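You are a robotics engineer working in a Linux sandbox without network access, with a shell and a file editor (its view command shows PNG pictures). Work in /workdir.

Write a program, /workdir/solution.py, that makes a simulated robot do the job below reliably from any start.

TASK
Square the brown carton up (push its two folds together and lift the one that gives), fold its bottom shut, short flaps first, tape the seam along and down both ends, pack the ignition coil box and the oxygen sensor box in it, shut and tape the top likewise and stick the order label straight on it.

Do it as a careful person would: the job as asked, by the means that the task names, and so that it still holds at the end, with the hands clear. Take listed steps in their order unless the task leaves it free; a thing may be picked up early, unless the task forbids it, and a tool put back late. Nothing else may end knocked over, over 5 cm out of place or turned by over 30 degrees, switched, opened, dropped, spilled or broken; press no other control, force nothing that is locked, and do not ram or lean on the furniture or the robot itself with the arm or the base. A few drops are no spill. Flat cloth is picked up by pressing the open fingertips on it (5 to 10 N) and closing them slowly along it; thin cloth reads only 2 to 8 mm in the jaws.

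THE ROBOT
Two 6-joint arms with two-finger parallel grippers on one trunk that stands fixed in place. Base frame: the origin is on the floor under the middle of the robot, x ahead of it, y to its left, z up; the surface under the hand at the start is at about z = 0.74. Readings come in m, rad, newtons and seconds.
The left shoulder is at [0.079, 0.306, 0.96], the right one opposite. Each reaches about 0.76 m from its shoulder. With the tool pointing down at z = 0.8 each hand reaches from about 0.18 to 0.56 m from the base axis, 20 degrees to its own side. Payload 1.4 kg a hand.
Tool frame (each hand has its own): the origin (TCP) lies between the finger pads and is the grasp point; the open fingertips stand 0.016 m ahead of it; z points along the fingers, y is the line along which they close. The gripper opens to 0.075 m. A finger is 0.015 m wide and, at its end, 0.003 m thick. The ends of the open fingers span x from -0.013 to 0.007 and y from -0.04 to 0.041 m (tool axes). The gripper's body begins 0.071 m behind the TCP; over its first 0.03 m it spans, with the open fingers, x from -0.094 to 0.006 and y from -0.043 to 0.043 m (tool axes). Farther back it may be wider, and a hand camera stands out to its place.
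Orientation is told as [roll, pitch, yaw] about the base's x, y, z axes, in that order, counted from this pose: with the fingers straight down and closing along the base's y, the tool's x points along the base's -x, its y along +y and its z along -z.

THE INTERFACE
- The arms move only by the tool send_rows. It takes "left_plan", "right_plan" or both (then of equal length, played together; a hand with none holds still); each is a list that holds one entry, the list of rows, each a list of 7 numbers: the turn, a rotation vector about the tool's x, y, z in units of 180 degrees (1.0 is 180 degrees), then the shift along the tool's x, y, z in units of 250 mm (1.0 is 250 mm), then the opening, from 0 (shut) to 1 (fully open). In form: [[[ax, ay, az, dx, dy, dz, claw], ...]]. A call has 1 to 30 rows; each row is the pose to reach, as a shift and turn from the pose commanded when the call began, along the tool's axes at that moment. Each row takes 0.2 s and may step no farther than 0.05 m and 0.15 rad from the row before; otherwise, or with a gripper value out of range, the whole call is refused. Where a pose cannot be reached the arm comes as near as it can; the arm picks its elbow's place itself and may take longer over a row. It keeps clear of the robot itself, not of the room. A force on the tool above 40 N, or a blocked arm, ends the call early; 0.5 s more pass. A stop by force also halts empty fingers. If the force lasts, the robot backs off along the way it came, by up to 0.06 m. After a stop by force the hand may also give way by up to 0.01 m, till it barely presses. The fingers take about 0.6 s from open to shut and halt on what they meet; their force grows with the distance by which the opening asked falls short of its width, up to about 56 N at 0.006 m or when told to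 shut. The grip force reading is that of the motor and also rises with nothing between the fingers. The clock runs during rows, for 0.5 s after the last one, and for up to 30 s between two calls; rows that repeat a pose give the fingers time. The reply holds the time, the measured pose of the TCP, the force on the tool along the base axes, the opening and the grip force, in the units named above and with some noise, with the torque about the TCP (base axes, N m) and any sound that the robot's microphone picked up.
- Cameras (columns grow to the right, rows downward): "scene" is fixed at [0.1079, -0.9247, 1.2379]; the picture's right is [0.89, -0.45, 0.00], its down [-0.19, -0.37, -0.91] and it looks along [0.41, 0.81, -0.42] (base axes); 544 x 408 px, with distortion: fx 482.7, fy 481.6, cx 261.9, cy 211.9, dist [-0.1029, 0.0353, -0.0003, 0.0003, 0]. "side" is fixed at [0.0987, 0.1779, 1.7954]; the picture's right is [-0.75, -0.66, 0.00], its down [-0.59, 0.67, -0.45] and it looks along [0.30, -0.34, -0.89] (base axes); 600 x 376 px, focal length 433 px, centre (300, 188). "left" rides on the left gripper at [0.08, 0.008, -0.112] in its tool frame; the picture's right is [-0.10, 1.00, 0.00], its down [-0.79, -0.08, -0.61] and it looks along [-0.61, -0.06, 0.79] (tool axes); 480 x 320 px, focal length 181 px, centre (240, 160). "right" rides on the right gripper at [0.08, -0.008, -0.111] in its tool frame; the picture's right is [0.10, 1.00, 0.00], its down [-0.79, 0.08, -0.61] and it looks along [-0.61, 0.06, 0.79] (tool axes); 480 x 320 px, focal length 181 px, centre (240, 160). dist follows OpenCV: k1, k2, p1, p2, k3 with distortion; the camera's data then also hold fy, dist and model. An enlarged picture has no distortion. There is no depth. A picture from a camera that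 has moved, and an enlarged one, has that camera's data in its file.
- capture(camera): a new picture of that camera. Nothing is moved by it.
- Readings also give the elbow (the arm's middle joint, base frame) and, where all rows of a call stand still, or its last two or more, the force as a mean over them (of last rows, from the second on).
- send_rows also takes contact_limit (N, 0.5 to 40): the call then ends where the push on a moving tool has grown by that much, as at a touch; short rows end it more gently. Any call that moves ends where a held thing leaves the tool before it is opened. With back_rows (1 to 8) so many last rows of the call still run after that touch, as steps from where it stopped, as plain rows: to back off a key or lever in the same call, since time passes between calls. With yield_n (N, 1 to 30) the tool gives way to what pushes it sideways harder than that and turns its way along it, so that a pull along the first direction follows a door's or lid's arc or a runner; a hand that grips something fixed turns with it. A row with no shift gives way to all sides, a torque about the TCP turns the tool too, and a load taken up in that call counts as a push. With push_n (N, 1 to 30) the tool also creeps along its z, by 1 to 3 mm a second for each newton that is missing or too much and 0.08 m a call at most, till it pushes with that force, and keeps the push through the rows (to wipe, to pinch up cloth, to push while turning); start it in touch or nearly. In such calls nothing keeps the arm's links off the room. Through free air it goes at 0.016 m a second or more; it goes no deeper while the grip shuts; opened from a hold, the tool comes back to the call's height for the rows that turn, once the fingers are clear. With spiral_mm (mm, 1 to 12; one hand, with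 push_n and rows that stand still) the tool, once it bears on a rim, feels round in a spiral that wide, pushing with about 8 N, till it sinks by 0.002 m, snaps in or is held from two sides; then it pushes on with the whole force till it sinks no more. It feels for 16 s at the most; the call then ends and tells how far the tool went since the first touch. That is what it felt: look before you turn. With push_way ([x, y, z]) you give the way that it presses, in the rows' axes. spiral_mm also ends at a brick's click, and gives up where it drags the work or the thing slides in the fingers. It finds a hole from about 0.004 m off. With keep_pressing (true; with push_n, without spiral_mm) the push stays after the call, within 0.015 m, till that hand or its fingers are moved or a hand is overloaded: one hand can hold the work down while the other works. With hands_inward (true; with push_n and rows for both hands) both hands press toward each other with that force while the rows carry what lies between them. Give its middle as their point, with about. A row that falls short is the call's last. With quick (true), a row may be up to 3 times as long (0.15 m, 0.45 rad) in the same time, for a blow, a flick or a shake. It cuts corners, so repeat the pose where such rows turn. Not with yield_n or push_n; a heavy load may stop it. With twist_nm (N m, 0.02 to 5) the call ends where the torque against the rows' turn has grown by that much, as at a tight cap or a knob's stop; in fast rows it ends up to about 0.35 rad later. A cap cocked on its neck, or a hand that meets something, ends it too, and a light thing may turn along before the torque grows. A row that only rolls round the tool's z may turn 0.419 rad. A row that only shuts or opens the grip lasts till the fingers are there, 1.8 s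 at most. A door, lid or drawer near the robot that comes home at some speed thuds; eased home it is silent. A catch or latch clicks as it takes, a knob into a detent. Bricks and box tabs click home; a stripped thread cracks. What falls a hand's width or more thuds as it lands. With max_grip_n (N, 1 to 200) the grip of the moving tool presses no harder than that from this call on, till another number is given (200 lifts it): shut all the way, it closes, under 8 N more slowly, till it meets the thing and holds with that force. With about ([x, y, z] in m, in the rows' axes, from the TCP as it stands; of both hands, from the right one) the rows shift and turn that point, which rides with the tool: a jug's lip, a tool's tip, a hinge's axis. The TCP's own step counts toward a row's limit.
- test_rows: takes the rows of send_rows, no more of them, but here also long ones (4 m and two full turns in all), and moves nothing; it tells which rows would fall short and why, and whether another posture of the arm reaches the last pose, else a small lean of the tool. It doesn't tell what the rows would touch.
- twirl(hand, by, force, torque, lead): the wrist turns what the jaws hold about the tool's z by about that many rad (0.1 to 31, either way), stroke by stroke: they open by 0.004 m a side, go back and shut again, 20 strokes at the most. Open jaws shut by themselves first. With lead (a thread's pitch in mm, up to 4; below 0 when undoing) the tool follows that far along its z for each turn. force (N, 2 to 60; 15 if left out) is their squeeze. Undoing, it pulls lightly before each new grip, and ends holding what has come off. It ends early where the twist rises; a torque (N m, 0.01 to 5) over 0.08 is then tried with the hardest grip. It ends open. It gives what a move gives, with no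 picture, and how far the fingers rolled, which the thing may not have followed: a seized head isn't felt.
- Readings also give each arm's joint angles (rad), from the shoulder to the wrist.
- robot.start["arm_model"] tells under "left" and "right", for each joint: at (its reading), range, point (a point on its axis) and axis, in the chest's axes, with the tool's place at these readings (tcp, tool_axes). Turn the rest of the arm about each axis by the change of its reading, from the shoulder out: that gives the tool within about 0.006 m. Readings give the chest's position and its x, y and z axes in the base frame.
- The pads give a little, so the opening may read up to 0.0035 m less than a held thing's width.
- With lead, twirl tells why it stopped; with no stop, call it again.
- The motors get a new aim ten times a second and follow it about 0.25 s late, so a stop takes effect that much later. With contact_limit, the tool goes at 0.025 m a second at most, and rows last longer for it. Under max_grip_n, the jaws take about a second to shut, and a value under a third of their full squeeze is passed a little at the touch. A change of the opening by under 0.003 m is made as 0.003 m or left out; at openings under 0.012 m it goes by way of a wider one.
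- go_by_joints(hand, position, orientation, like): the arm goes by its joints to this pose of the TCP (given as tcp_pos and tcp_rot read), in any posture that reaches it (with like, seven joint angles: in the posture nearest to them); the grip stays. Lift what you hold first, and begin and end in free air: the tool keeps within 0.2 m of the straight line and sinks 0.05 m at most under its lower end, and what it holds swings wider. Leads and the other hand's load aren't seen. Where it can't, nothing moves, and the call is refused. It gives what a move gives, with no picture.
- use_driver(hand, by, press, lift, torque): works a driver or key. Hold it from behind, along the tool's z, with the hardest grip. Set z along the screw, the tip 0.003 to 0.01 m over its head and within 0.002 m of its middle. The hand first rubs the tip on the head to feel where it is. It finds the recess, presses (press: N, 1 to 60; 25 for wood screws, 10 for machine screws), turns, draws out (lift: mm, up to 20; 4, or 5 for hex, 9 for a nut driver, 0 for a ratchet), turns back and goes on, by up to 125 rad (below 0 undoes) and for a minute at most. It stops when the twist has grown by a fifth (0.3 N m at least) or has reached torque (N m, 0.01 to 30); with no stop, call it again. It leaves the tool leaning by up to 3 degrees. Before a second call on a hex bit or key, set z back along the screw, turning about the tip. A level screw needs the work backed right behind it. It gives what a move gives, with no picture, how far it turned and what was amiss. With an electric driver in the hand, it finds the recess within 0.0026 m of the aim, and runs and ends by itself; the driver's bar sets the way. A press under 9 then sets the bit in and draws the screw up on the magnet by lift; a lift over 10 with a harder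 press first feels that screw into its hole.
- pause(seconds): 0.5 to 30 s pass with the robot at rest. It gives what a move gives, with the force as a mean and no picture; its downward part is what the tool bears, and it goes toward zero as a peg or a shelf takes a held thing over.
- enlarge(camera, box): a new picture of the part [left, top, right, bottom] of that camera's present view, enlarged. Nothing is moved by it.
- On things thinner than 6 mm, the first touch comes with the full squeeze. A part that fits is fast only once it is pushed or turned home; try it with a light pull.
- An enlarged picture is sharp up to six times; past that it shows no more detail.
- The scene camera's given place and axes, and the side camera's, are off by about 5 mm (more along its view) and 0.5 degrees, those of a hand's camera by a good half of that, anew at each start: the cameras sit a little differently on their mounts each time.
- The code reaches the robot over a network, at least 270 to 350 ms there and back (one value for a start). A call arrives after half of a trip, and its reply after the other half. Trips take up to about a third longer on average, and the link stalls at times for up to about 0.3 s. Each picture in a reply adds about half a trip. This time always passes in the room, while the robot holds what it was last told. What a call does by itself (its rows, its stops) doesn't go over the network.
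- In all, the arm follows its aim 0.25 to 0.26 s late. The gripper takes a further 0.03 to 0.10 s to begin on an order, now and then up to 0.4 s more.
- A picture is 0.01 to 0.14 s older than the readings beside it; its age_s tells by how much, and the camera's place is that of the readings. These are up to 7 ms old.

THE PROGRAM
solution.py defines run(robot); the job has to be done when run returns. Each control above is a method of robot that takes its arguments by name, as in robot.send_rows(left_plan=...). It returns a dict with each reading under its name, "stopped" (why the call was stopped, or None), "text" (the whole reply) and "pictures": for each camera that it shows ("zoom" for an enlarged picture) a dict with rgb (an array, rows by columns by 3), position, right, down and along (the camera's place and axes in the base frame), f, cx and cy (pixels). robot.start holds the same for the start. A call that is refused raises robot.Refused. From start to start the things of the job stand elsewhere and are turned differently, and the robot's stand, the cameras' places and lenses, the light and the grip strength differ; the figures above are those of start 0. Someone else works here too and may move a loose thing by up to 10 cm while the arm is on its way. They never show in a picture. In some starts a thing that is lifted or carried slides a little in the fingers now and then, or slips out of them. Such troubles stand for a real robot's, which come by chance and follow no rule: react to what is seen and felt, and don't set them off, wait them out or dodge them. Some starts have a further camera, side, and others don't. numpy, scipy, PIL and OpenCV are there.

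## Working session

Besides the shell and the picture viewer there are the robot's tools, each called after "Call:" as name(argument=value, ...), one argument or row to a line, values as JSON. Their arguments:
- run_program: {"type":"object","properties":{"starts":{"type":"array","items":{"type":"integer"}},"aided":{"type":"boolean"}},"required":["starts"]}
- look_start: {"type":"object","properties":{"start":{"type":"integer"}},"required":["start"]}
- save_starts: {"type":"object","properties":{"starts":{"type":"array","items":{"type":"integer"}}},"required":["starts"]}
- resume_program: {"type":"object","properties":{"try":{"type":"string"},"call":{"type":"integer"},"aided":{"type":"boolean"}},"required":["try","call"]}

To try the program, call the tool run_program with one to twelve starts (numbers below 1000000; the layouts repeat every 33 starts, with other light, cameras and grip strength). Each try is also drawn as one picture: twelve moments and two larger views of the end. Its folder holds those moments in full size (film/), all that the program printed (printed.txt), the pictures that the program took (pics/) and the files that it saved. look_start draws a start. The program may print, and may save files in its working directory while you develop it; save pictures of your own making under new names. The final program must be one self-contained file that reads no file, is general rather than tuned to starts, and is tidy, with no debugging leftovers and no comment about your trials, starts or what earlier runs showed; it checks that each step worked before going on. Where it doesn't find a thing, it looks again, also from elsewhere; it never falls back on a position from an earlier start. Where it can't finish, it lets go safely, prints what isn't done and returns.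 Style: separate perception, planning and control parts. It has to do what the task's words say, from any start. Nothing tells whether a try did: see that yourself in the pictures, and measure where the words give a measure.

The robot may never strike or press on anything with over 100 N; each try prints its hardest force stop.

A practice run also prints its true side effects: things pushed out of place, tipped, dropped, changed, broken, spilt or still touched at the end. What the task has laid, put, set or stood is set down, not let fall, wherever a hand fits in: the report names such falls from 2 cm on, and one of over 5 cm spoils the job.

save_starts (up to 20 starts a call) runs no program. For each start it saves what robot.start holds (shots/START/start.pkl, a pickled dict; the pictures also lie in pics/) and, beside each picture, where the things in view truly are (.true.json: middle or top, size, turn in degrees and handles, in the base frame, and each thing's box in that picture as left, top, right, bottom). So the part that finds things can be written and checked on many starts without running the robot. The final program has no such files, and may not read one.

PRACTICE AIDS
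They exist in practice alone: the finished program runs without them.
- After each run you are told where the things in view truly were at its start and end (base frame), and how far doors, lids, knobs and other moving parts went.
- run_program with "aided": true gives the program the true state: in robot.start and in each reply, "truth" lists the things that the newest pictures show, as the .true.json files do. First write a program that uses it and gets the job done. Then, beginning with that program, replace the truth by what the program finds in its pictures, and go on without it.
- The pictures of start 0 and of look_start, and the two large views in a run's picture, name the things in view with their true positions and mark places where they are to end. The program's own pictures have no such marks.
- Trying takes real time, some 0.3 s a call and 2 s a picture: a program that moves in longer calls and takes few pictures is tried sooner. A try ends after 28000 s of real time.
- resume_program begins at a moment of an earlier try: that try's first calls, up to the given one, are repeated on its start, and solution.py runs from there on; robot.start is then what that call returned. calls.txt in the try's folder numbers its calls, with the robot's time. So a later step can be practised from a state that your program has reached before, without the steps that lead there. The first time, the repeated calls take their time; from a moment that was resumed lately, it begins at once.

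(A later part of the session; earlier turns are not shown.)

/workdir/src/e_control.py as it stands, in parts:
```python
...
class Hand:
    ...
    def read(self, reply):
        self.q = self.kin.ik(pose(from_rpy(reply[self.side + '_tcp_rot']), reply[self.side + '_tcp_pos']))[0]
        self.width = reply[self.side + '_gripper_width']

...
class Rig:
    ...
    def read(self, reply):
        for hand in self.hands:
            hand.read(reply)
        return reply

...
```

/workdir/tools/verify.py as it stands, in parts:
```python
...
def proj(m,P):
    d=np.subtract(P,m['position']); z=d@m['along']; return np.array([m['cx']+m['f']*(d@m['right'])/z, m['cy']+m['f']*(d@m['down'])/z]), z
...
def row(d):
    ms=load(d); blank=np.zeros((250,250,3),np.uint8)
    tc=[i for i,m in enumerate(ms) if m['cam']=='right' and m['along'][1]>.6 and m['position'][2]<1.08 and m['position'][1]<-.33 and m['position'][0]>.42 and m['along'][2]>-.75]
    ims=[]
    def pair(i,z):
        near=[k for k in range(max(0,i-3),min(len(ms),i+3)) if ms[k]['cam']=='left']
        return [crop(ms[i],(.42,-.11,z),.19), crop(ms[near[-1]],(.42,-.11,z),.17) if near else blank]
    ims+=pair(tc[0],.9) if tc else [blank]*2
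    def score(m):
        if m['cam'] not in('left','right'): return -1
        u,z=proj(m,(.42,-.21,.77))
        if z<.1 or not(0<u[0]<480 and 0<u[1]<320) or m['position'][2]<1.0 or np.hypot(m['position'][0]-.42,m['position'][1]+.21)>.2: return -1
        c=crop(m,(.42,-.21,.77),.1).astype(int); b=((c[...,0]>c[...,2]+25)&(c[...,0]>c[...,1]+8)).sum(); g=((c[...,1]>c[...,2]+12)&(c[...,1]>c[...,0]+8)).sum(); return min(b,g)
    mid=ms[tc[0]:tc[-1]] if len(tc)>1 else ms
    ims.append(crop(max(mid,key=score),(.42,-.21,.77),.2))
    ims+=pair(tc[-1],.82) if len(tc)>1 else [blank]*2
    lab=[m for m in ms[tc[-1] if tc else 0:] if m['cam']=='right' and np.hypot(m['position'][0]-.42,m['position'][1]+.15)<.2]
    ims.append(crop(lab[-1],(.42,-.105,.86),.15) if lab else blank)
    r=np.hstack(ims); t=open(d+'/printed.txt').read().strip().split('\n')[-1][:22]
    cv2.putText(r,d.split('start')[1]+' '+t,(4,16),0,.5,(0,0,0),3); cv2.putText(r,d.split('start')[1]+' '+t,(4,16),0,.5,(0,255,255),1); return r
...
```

```bash
cd /workdir && export OMP_NUM_THREADS=1 && cmp solution.py old/solution_084.py && ls runs/084_start306 | head; ls runs/084_start306/pics | wc -l; python3 tools/verify.py 084 && ls -la view
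```

```text
calls.txt
film
film.png
pics
printed.txt
solution.py
336
084_start300 | The carton is packed, taped and labelled.
084_start301 | The carton is packed, taped and labelled.
084_start303 | The carton is packed, taped and labelled.
084_start304 | The carton is packed, taped and labelled.
084_start306 | The carton is packed, taped and labelled.
084_start307 | The carton is packed, taped and labelled.
084_start309 | The carton is packed, taped and labelled.
084_start312 | pack the first box: the oxygen sensor box has moved | The carton is packed, taped and labelled.
084_start314 | The carton is packed, taped and labelled.
084_start325 | The carton is packed, taped and labelled.
084_start330 | The carton is packed, taped and labelled.
084_start358 | The carton is packed, taped and labelled.
total 5396
drwxr-xr-x  2 agent agent    4096 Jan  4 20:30 .
drwxr-xr-x 12 agent agent    4096 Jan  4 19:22 ..
-rw-r--r--  1 agent agent 1483232 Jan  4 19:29 a.png
-rw-r--r--  1 agent agent   46551 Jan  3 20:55 calib.pkl
-rw-r--r--  1 agent agent   18333 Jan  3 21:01 lay33.pkl
-rw-r--r--  1 agent agent    2383 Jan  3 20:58 lay4.pkl
-rw-r--r--  1 agent agent 3157111 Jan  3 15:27 layouts.png
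-rw-r--r--  1 agent agent  265577 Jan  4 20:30 v_0.jpg
-rw-r--r--  1 agent agent  277798 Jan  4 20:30 v_1.jpg
-rw-r--r--  1 agent agent  252377 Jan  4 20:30 v_2.jpg
```

View /workdir/view/v_0.jpg

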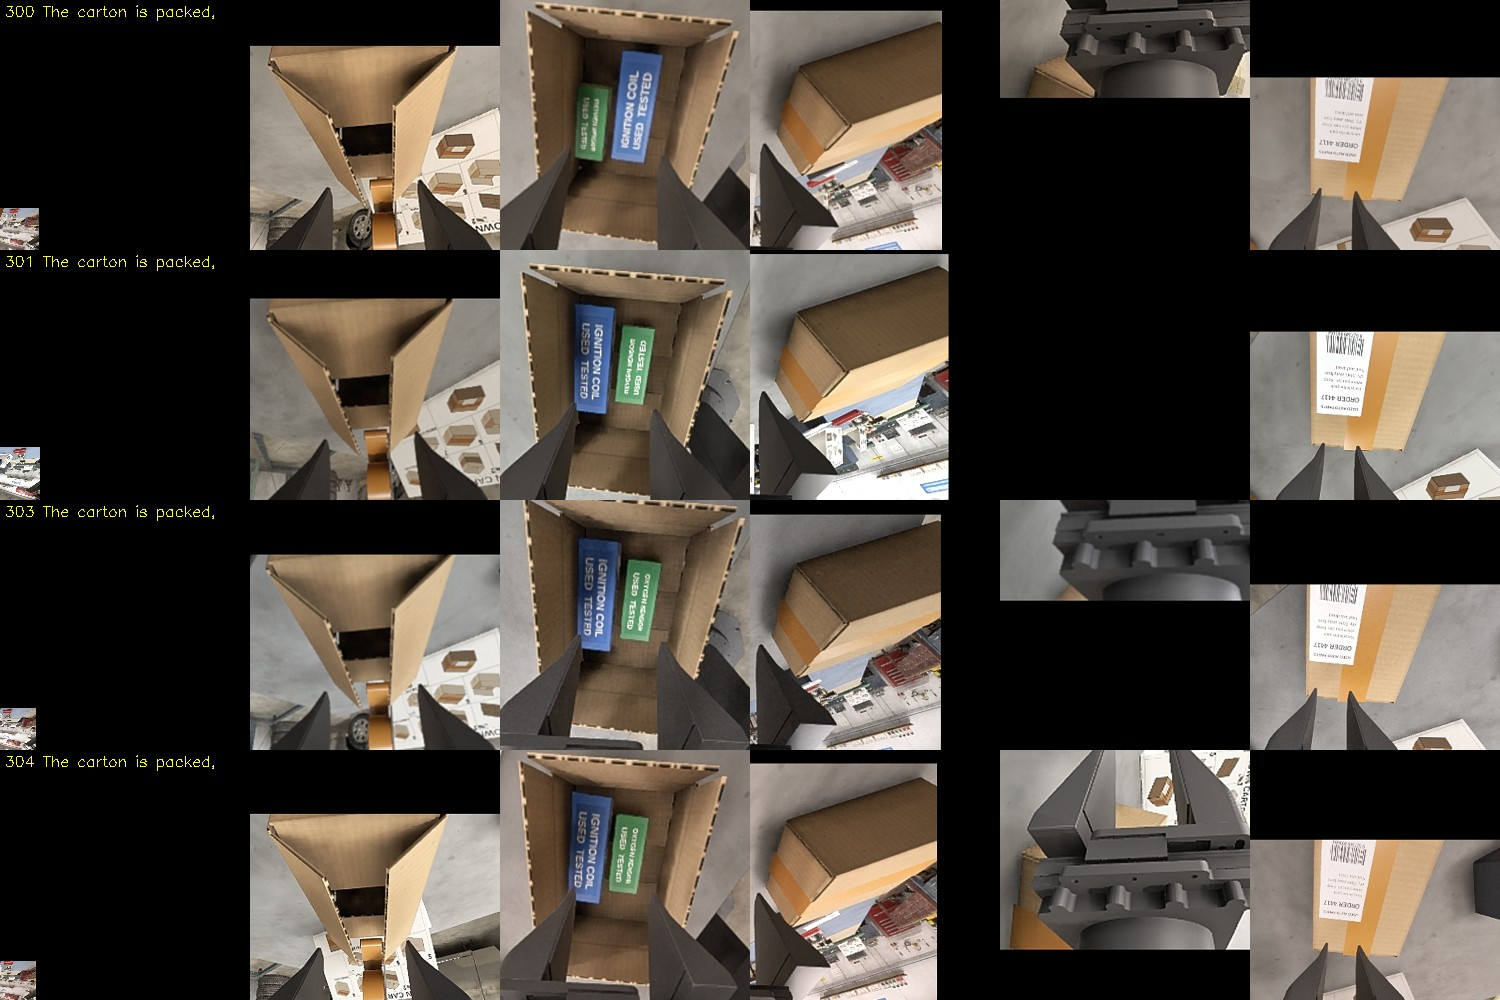

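View /workdir/view/v_1.jpg

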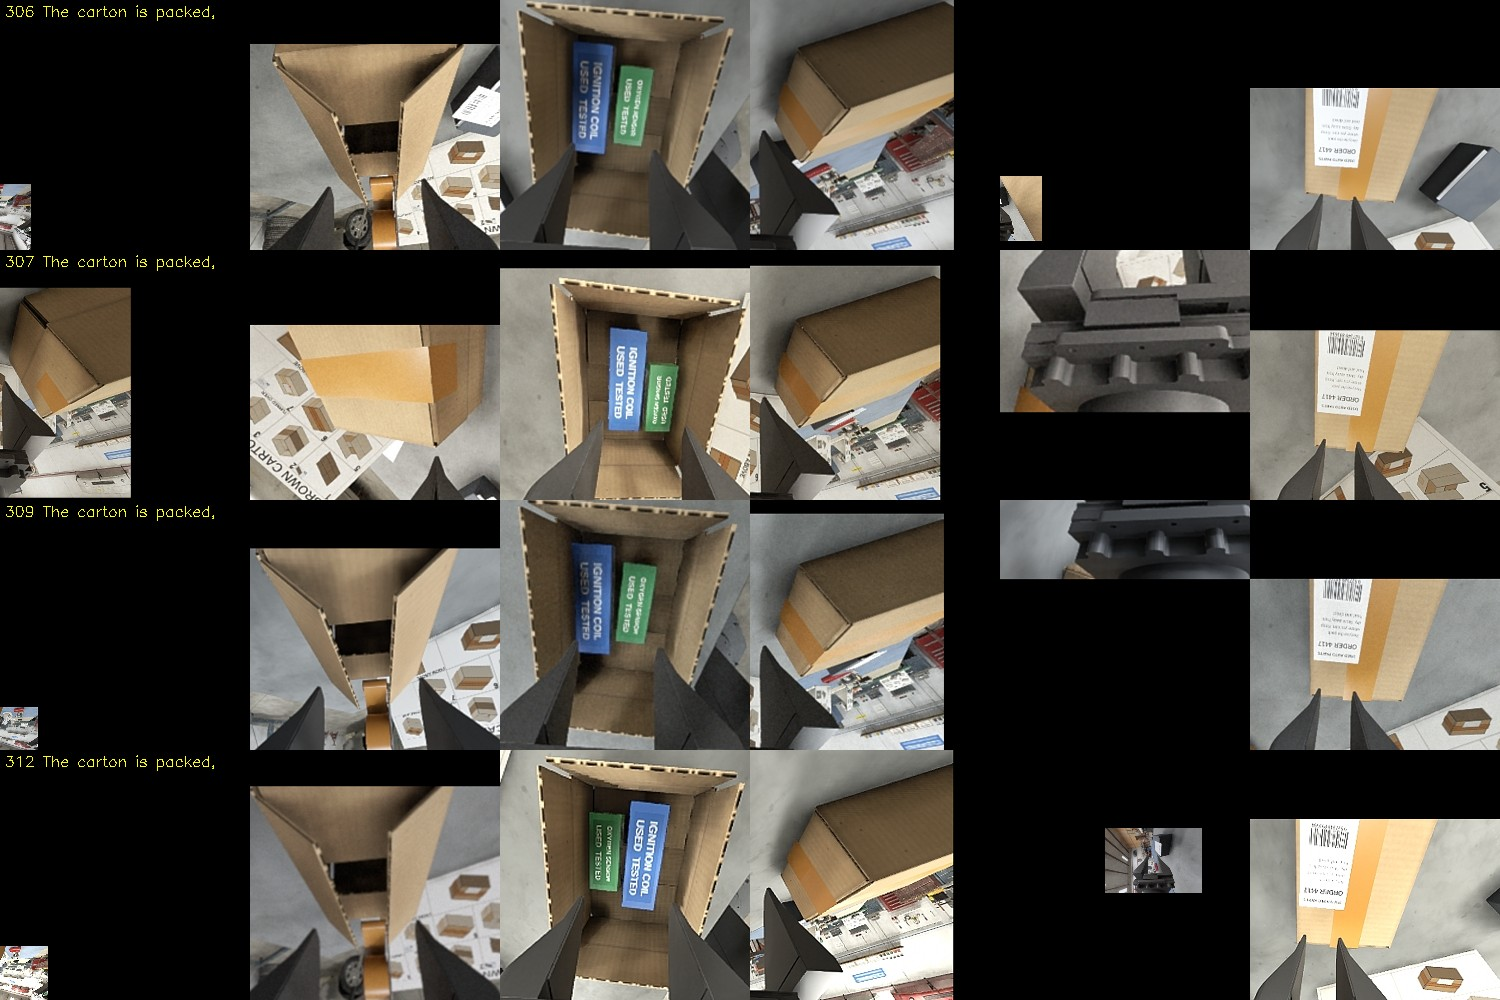

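View /workdir/view/v_2.jpg

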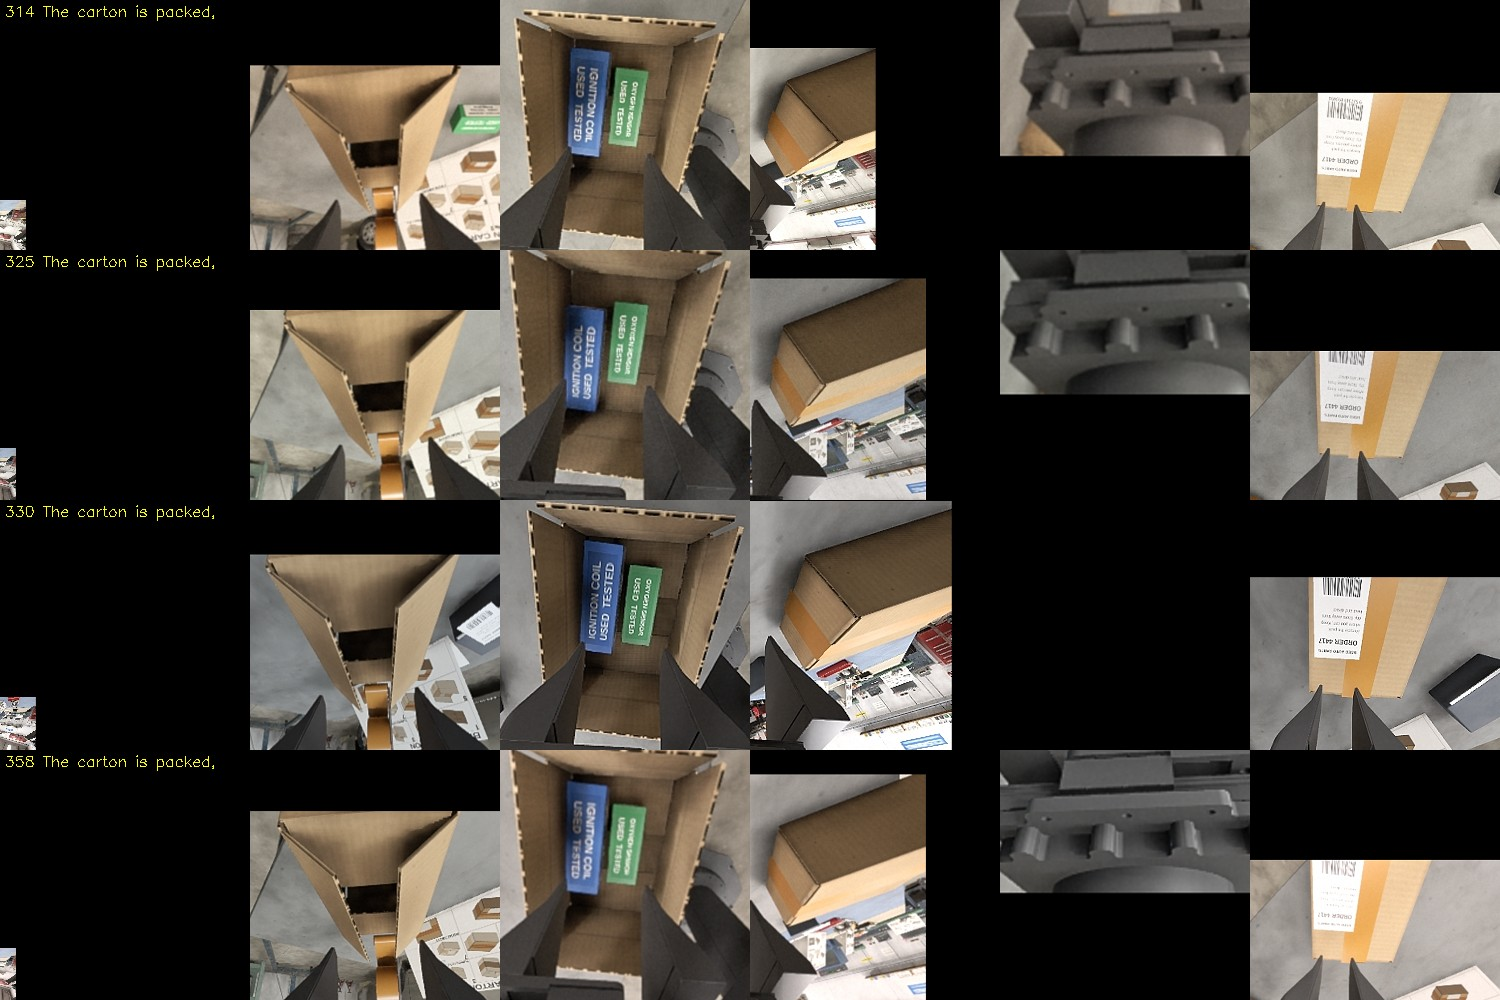

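```bash
cd /workdir && export OMP_NUM_THREADS=1 && python3 - <<'E'
p='tools/verify.py'; s=open(p).read()
s=s.replace("and m['along'][2]>-.75]","and m['along'][2]>-.75 and proj(m,(.42,-.11,.86))[1]>.15]")
s=s.replace("range(max(0,i-3),min(len(ms),i+3))","range(max(0,i-3),i)")
open(p,'w').write(s)
E
python3 tools/verify.py 084 >/dev/null
```

```text
(no output)
```

View /workdir/view/v_0.jpg

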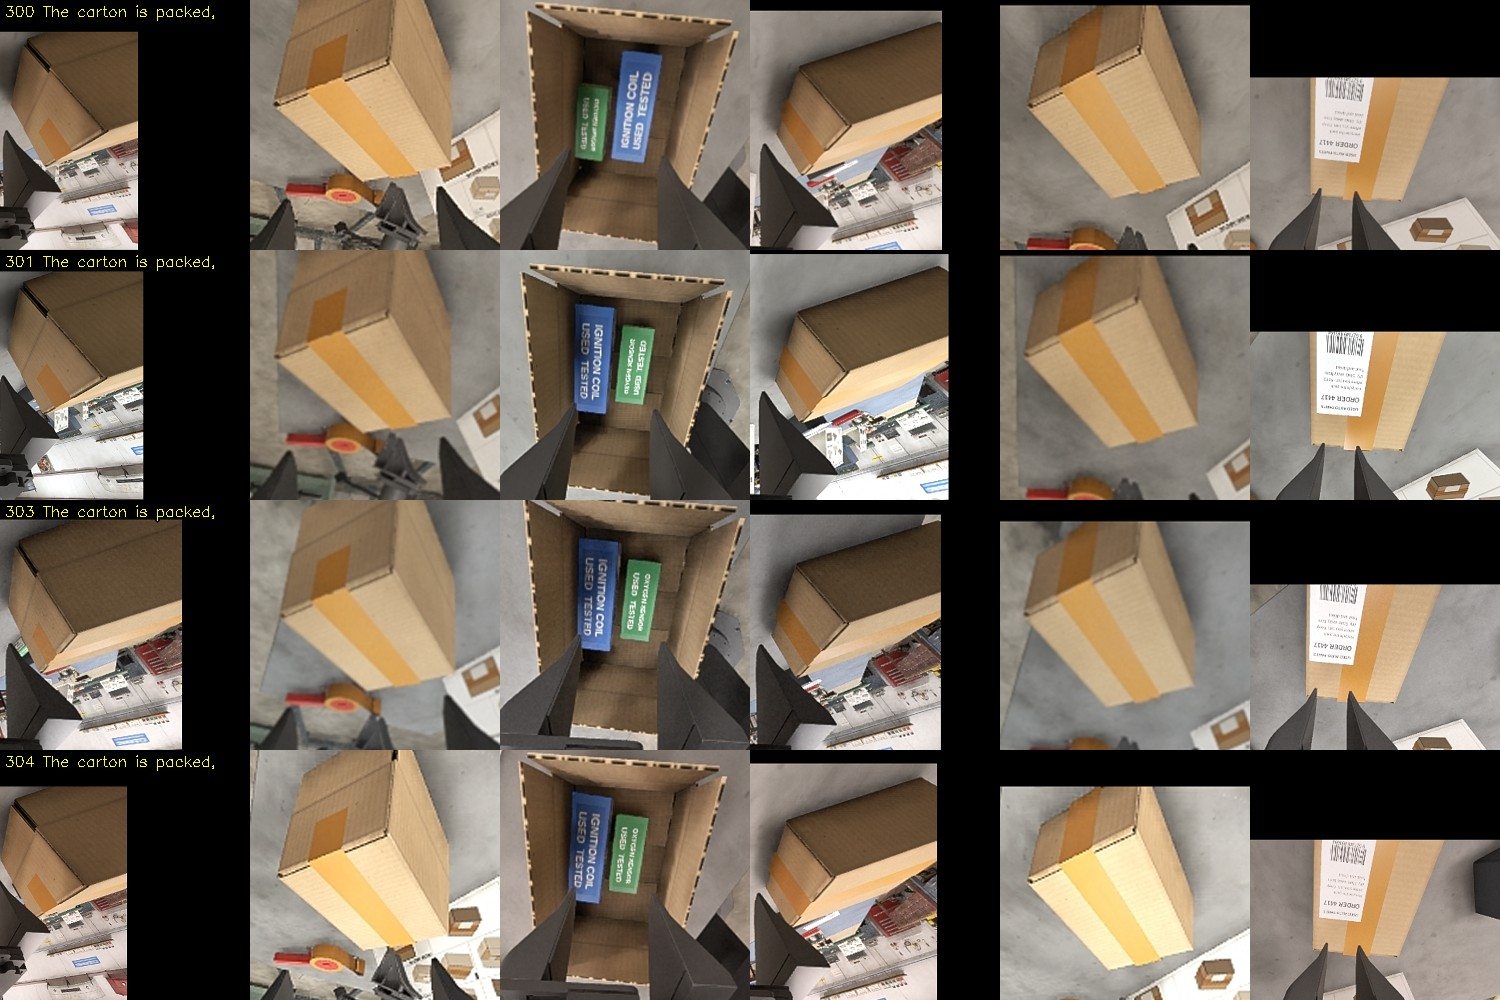

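View /workdir/view/v_1.jpg

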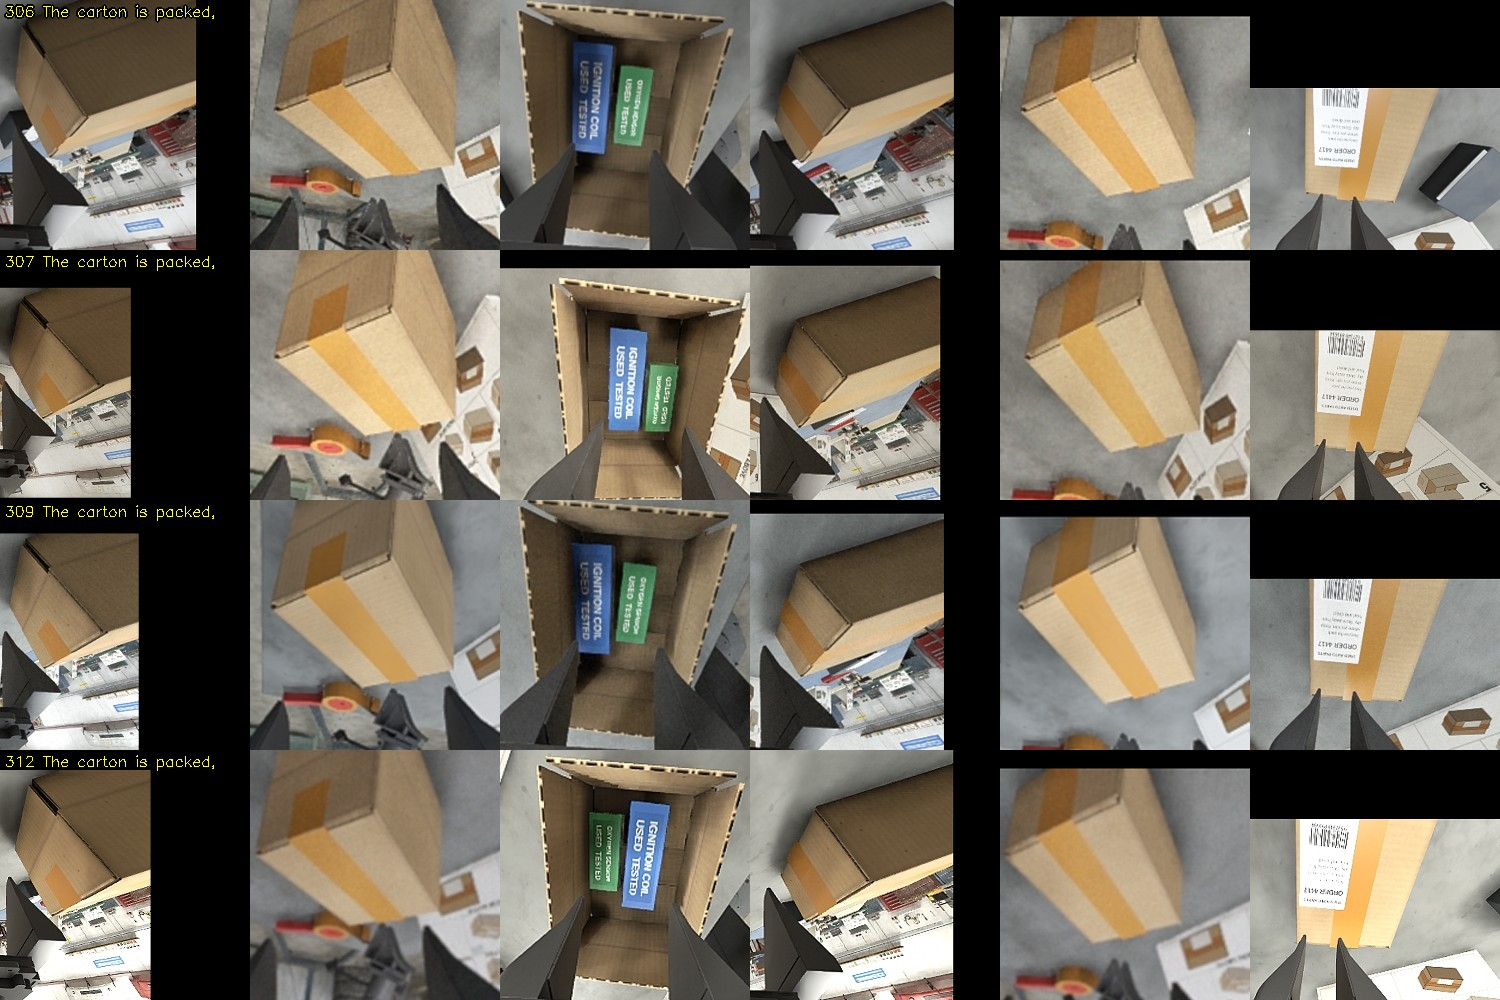

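View /workdir/view/v_2.jpg

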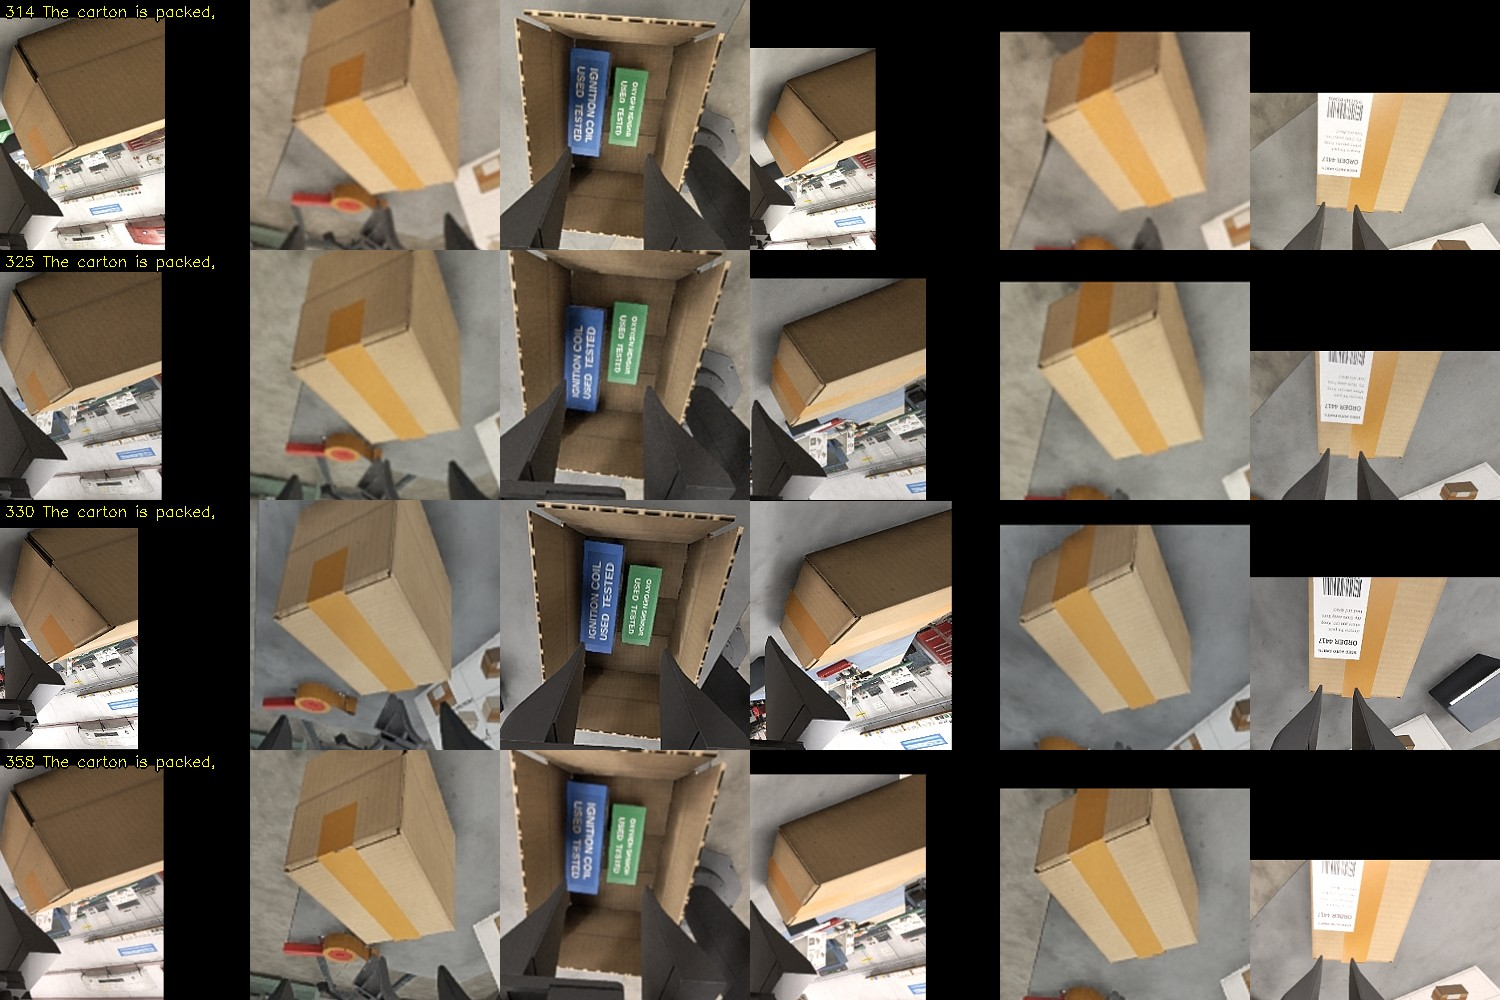

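Call:
run_program(
  starts=[292,393,321,305,310,323,316,318,319,322,326,328],
)

```text
start 292: the program ran to its end; ended at 1147 s after 414 calls; force stops 0; side effects: none; picture: runs/085_start292/film.png
truly, at the start (base frame, m): brown carton middle [0.479, -0.088, 0.742], turned -64.0 degrees; ignition coil box middle [0.386, 0.193, 0.762], turned -91.0 degrees; brown carton inside top [0.439, -0.107, 0.818], turned -64.0 degrees; oxygen sensor box middle [0.517, 0.222, 0.76], turned -10.0 degrees; order label middle [0.632, 0.299, 0.815], turned -103.0 degrees; brown carton left bottom flap middle [0.389, -0.098, 0.748], turned to 0.0 degrees (shut 90.0, open 0.0); brown carton front bottom flap middle [0.399, -0.127, 0.742], turned to 0.0 degrees (shut 90.0, open 0.0); brown carton left wall middle [0.466, -0.061, 0.748], turned to 2.0 degrees (shut 90.0, open 0.0); brown carton back bottom flap middle [0.465, -0.262, 0.751], turned to 0.0 degrees (shut 90.0, open 0.0); brown carton left top flap middle [0.542, -0.024, 0.748], turned to 0.0 degrees (shut 90.0, open 0.0); brown carton right bottom flap middle [0.481, -0.287, 0.744], turned to -0.0 degrees (shut 90.0, open 0.0); brown carton front top flap middle [0.559, -0.049, 0.742], turned to 0.0 degrees (shut 90.0, open 0.0); brown carton back wall middle [0.545, -0.223, 0.751], turned to 178.0 degrees (shut 90.0, open 0.0); brown carton right wall middle [0.558, -0.25, 0.744], turned to 2.0 degrees (shut 90.0, open 0.0); brown carton back top flap middle [0.624, -0.184, 0.751], turned to 0.0 degrees (shut 90.0, open 0.0)
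truly, at the end (base frame, m): brown carton middle [0.489, -0.053, 0.792], turned -40.0 degrees; order label middle [0.413, -0.142, 0.845], turned -129.0 degrees; brown carton back top flap middle [0.416, -0.143, 0.843], turned to 90.3 degrees (shut 90.0, open 0.0); brown carton back wall middle [0.392, -0.172, 0.792], turned to 90.8 degrees (shut 90.0, open 0.0); brown carton left top flap middle [0.388, -0.068, 0.839], turned to 89.9 degrees (shut 90.0, open 0.0); brown carton right top flap middle [0.493, -0.157, 0.839], turned to 89.9 degrees (shut 90.0, open 0.0); brown carton front top flap middle [0.464, -0.083, 0.843], turned to 90.2 degrees (shut 90.0, open 0.0); brown carton left wall middle [0.358, -0.044, 0.792], turned to 89.2 degrees (shut 90.0, open 0.0); brown carton right wall middle [0.522, -0.181, 0.792], turned to 89.2 degrees (shut 90.0, open 0.0)
truly, parts that move: brown carton left bottom flap turns from 90 (shut) to 0 (open) degrees: 0 at the start, 0 to 133.6 on the way, 89.7 at the end; brown carton front bottom flap turns from 90 (shut) to 0 (open) degrees: 0 at the start, -0.4 to 90.3 on the way, 90 at the end; brown carton left wall turns from 90 (shut) to 0 (open) degrees: 2 at the start, 2 to 135 on the way, 89.2 at the end; brown carton back bottom flap turns from 90 (shut) to 0 (open) degrees: 0 at the start, -11.1 to 90.3 on the way, 90 at the end; brown carton left top flap turns from 90 (shut) to 0 (open) degrees: 0 at the start, 0 to 127.1 on the way, 89.9 at the end; brown carton right bottom flap turns from 90 (shut) to 0 (open) degrees: -0 at the start, -0.2 to 136.6 on the way, 89.7 at the end; brown carton front top flap turns from 90 (shut) to 0 (open) degrees: 0 at the start, -11 to 90.3 on the way, 90.2 at the end; brown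 carton back wall turns from 90 (shut) to 0 (open) degrees: 178 at the start, 45 to 178 on the way, 90.8 at the end
The carton is packed, taped and labelled.

start 393: the program ran to its end; ended at 1239 s after 475 calls; force stops 0; side effects: none; picture: runs/085_start393/film.png
truly, at the start (base frame, m): brown carton middle [0.339, -0.052, 0.742], turned -76.0 degrees; ignition coil box middle [0.229, 0.162, 0.762], turned -77.0 degrees; brown carton inside top [0.296, -0.063, 0.818], turned -76.0 degrees; oxygen sensor box middle [0.382, 0.15, 0.76], turned -54.0 degrees; order label middle [0.517, 0.167, 0.815], turned -106.0 degrees; brown carton left wall middle [0.332, -0.023, 0.748], turned to 2.0 degrees (shut 90.0, open 0.0); brown carton front bottom flap middle [0.253, -0.074, 0.742], turned to 0.0 degrees (shut 90.0, open 0.0); brown carton left bottom flap middle [0.25, -0.044, 0.748], turned to 0.0 degrees (shut 90.0, open 0.0); brown carton back wall middle [0.376, -0.197, 0.751], turned to 178.0 degrees (shut 90.0, open 0.0); brown carton back bottom flap middle [0.29, -0.219, 0.751], turned to 0.0 degrees (shut 90.0, open 0.0); brown carton front top flap middle [0.426, -0.03, 0.742], turned to 0.0 degrees (shut 90.0, open 0.0); brown carton left top flap middle [0.414, -0.002, 0.748], turned to 0.0 degrees (shut 90.0, open 0.0); brown carton right wall middle [0.384, -0.227, 0.744], turned to 2.0 degrees (shut 90.0, open 0.0); brown carton back top flap middle [0.462, -0.176, 0.751], turned to 0.0 degrees (shut 90.0, open 0.0); brown carton right bottom flap middle [0.302, -0.248, 0.744], turned to -0.0 degrees (shut 90.0, open 0.0); brown carton right top flap middle [0.466, -0.206, 0.744], turned to -0.0 degrees (shut 90.0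, open 0.0)
truly, at the end (base frame, m): brown carton middle [0.464, -0.047, 0.792], turned -39.0 degrees; order label middle [0.395, -0.136, 0.845], turned -128.0 degrees; brown carton back top flap middle [0.392, -0.137, 0.843], turned to 90.2 degrees (shut 90.0, open 0.0); brown carton left top flap middle [0.363, -0.063, 0.839], turned to 89.9 degrees (shut 90.0, open 0.0); brown carton right top flap middle [0.469, -0.15, 0.839], turned to 89.9 degrees (shut 90.0, open 0.0); brown carton back wall middle [0.368, -0.166, 0.792], turned to 90.6 degrees (shut 90.0, open 0.0); brown carton front top flap middle [0.44, -0.076, 0.843], turned to 90.2 degrees (shut 90.0, open 0.0); brown carton left wall middle [0.333, -0.039, 0.792], turned to 89.4 degrees (shut 90.0, open 0.0); brown carton right wall middle [0.499, -0.174, 0.792], turned to 89.4 degrees (shut 90.0, open 0.0); red tape gun middle [0.46, -0.449, 0.769], turned 12.0 degrees; brown carton back bottom flap middle [0.392, -0.137, 0.742], turned to 90.0 degrees (shut 90.0, open 0.0); label feeder middle [0.549, 0.158, 0.777], turned -106.0 degrees
truly, parts that move: brown carton left wall turns from 90 (shut) to 0 (open) degrees: 2 at the start, 2 to 135 on the way, 89.4 at the end; brown carton front bottom flap turns from 90 (shut) to 0 (open) degrees: 0 at the start, 0 to 90.3 on the way, 90 at the end; brown carton left bottom flap turns from 90 (shut) to 0 (open) degrees: 0 at the start, 0 to 134.8 on the way, 89.7 at the end; brown carton back wall turns from 90 (shut) to 0 (open) degrees: 178 at the start, 45 to 178 on the way, 90.6 at the end; brown carton back bottom flap turns from 90 (shut) to 0 (open) degrees: 0 at the start, -11 to 90.3 on the way, 90 at the end; brown carton front top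 flap turns from 90 (shut) to 0 (open) degrees: 0 at the start, -11.1 to 90.3 on the way, 90.2 at the end; brown carton left top flap turns from 90 (shut) to 0 (open) degrees: 0 at the start, 0 to 126.9 on the way, 89.9 at the end; brown carton right wall turns from 90 (shut) to 0 (open) degrees: 2 at the start, 2 to 135 on the way, 89.4 at the end
Trying to pack the second box: something holds the left hand back
The carton is packed, taped and labelled.

start 321: the program ran to its end; ended at 1250 s after 468 calls; force stops 0; side effects: none; picture: runs/085_start321/film.png
truly, at the start (base frame, m): brown carton middle [0.464, -0.145, 0.742], turned -12.0 degrees; ignition coil box middle [0.38, 0.105, 0.762], turned -92.0 degrees; brown carton inside top [0.454, -0.188, 0.818], turned -12.0 degrees; oxygen sensor box middle [0.519, 0.092, 0.76], turned -91.0 degrees; order label middle [0.589, 0.087, 0.815], turned -92.0 degrees; brown carton left wall middle [0.434, -0.138, 0.748], turned to 2.0 degrees (shut 90.0, open 0.0); brown carton left bottom flap middle [0.416, -0.221, 0.748], turned to 0.0 degrees (shut 90.0, open 0.0); brown carton front bottom flap middle [0.445, -0.231, 0.742], turned to 0.0 degrees (shut 90.0, open 0.0); brown carton left top flap middle [0.452, -0.055, 0.748], turned to 0.0 degrees (shut 90.0, open 0.0); brown carton front top flap middle [0.482, -0.058, 0.742], turned to 0.0 degrees (shut 90.0, open 0.0); brown carton back wall middle [0.61, -0.176, 0.751], turned to 178.0 degrees (shut 90.0, open 0.0); brown carton back bottom flap middle [0.591, -0.263, 0.751], turned to 0.0 degrees (shut 90.0, open 0.0); brown carton back top flap middle [0.629, -0.089, 0.751], turned to 0.0 degrees (shut 90.0, open 0.0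); brown carton right bottom flap middle [0.622, -0.266, 0.744], turned to -0.0 degrees (shut 90.0, open 0.0); label feeder middle [0.622, 0.086, 0.777], turned -92.0 degrees
truly, at the end (base frame, m): brown carton middle [0.464, -0.053, 0.792], turned -40.0 degrees; order label middle [0.388, -0.142, 0.845], turned -129.0 degrees; brown carton back top flap middle [0.391, -0.143, 0.843], turned to 90.2 degrees (shut 90.0, open 0.0); brown carton right top flap middle [0.468, -0.157, 0.839], turned to 89.9 degrees (shut 90.0, open 0.0); brown carton back wall middle [0.367, -0.172, 0.792], turned to 90.8 degrees (shut 90.0, open 0.0); brown carton left top flap middle [0.363, -0.068, 0.839], turned to 89.9 degrees (shut 90.0, open 0.0); brown carton front top flap middle [0.439, -0.082, 0.843], turned to 90.2 degrees (shut 90.0, open 0.0); brown carton right wall middle [0.497, -0.181, 0.792], turned to 89.2 degrees (shut 90.0, open 0.0); brown carton back bottom flap middle [0.391, -0.143, 0.742], turned to 90.0 degrees (shut 90.0, open 0.0); brown carton left wall middle [0.333, -0.044, 0.792], turned to 89.2 degrees (shut 90.0, open 0.0); label feeder middle [0.622, 0.086, 0.777], turned -92.0 degrees
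truly, parts that move: brown carton left wall turns from 90 (shut) to 0 (open) degrees: 2 at the start, 2 to 135 on the way, 89.2 at the end; brown carton left bottom flap turns from 90 (shut) to 0 (open) degrees: 0 at the start, 0 to 135.3 on the way, 89.7 at the end; brown carton front bottom flap turns from 90 (shut) to 0 (open) degrees: 0 at the start, 0 to 90.3 on the way, 90 at the end; brown carton left top flap turns from 90 (shut) to 0 (open) degrees: 0 at the start, 0 to 127.1 on the way, 89.9 at the end; brown carton front top flap turns from 90 (shut) to 0 (open) degrees: 0 at the start, -11.9 to 90.3 on the way, 90.2 at the end; brown carton back wall turns from 90 (shut) to 0 (open) degrees: 178 at the start, 45 to 178 on the way, 90.8 at the end; brown carton back bottom flap turns from 90 (shut) to 0 (open) degrees: 0 at the start, -11.7 to 90.3 on the way, 90 at the end; brown carton back top flap turns from 90 (shut) to 0 (open) degrees: 0 at the start, -3.3 to 90.3 on the way, 90.2 at the end
The carton is packed, taped and labelled.

start 305: the program ran to its end; ended at 1192 s after 447 calls; force stops 0; side effects: none; picture: runs/085_start305/film.png
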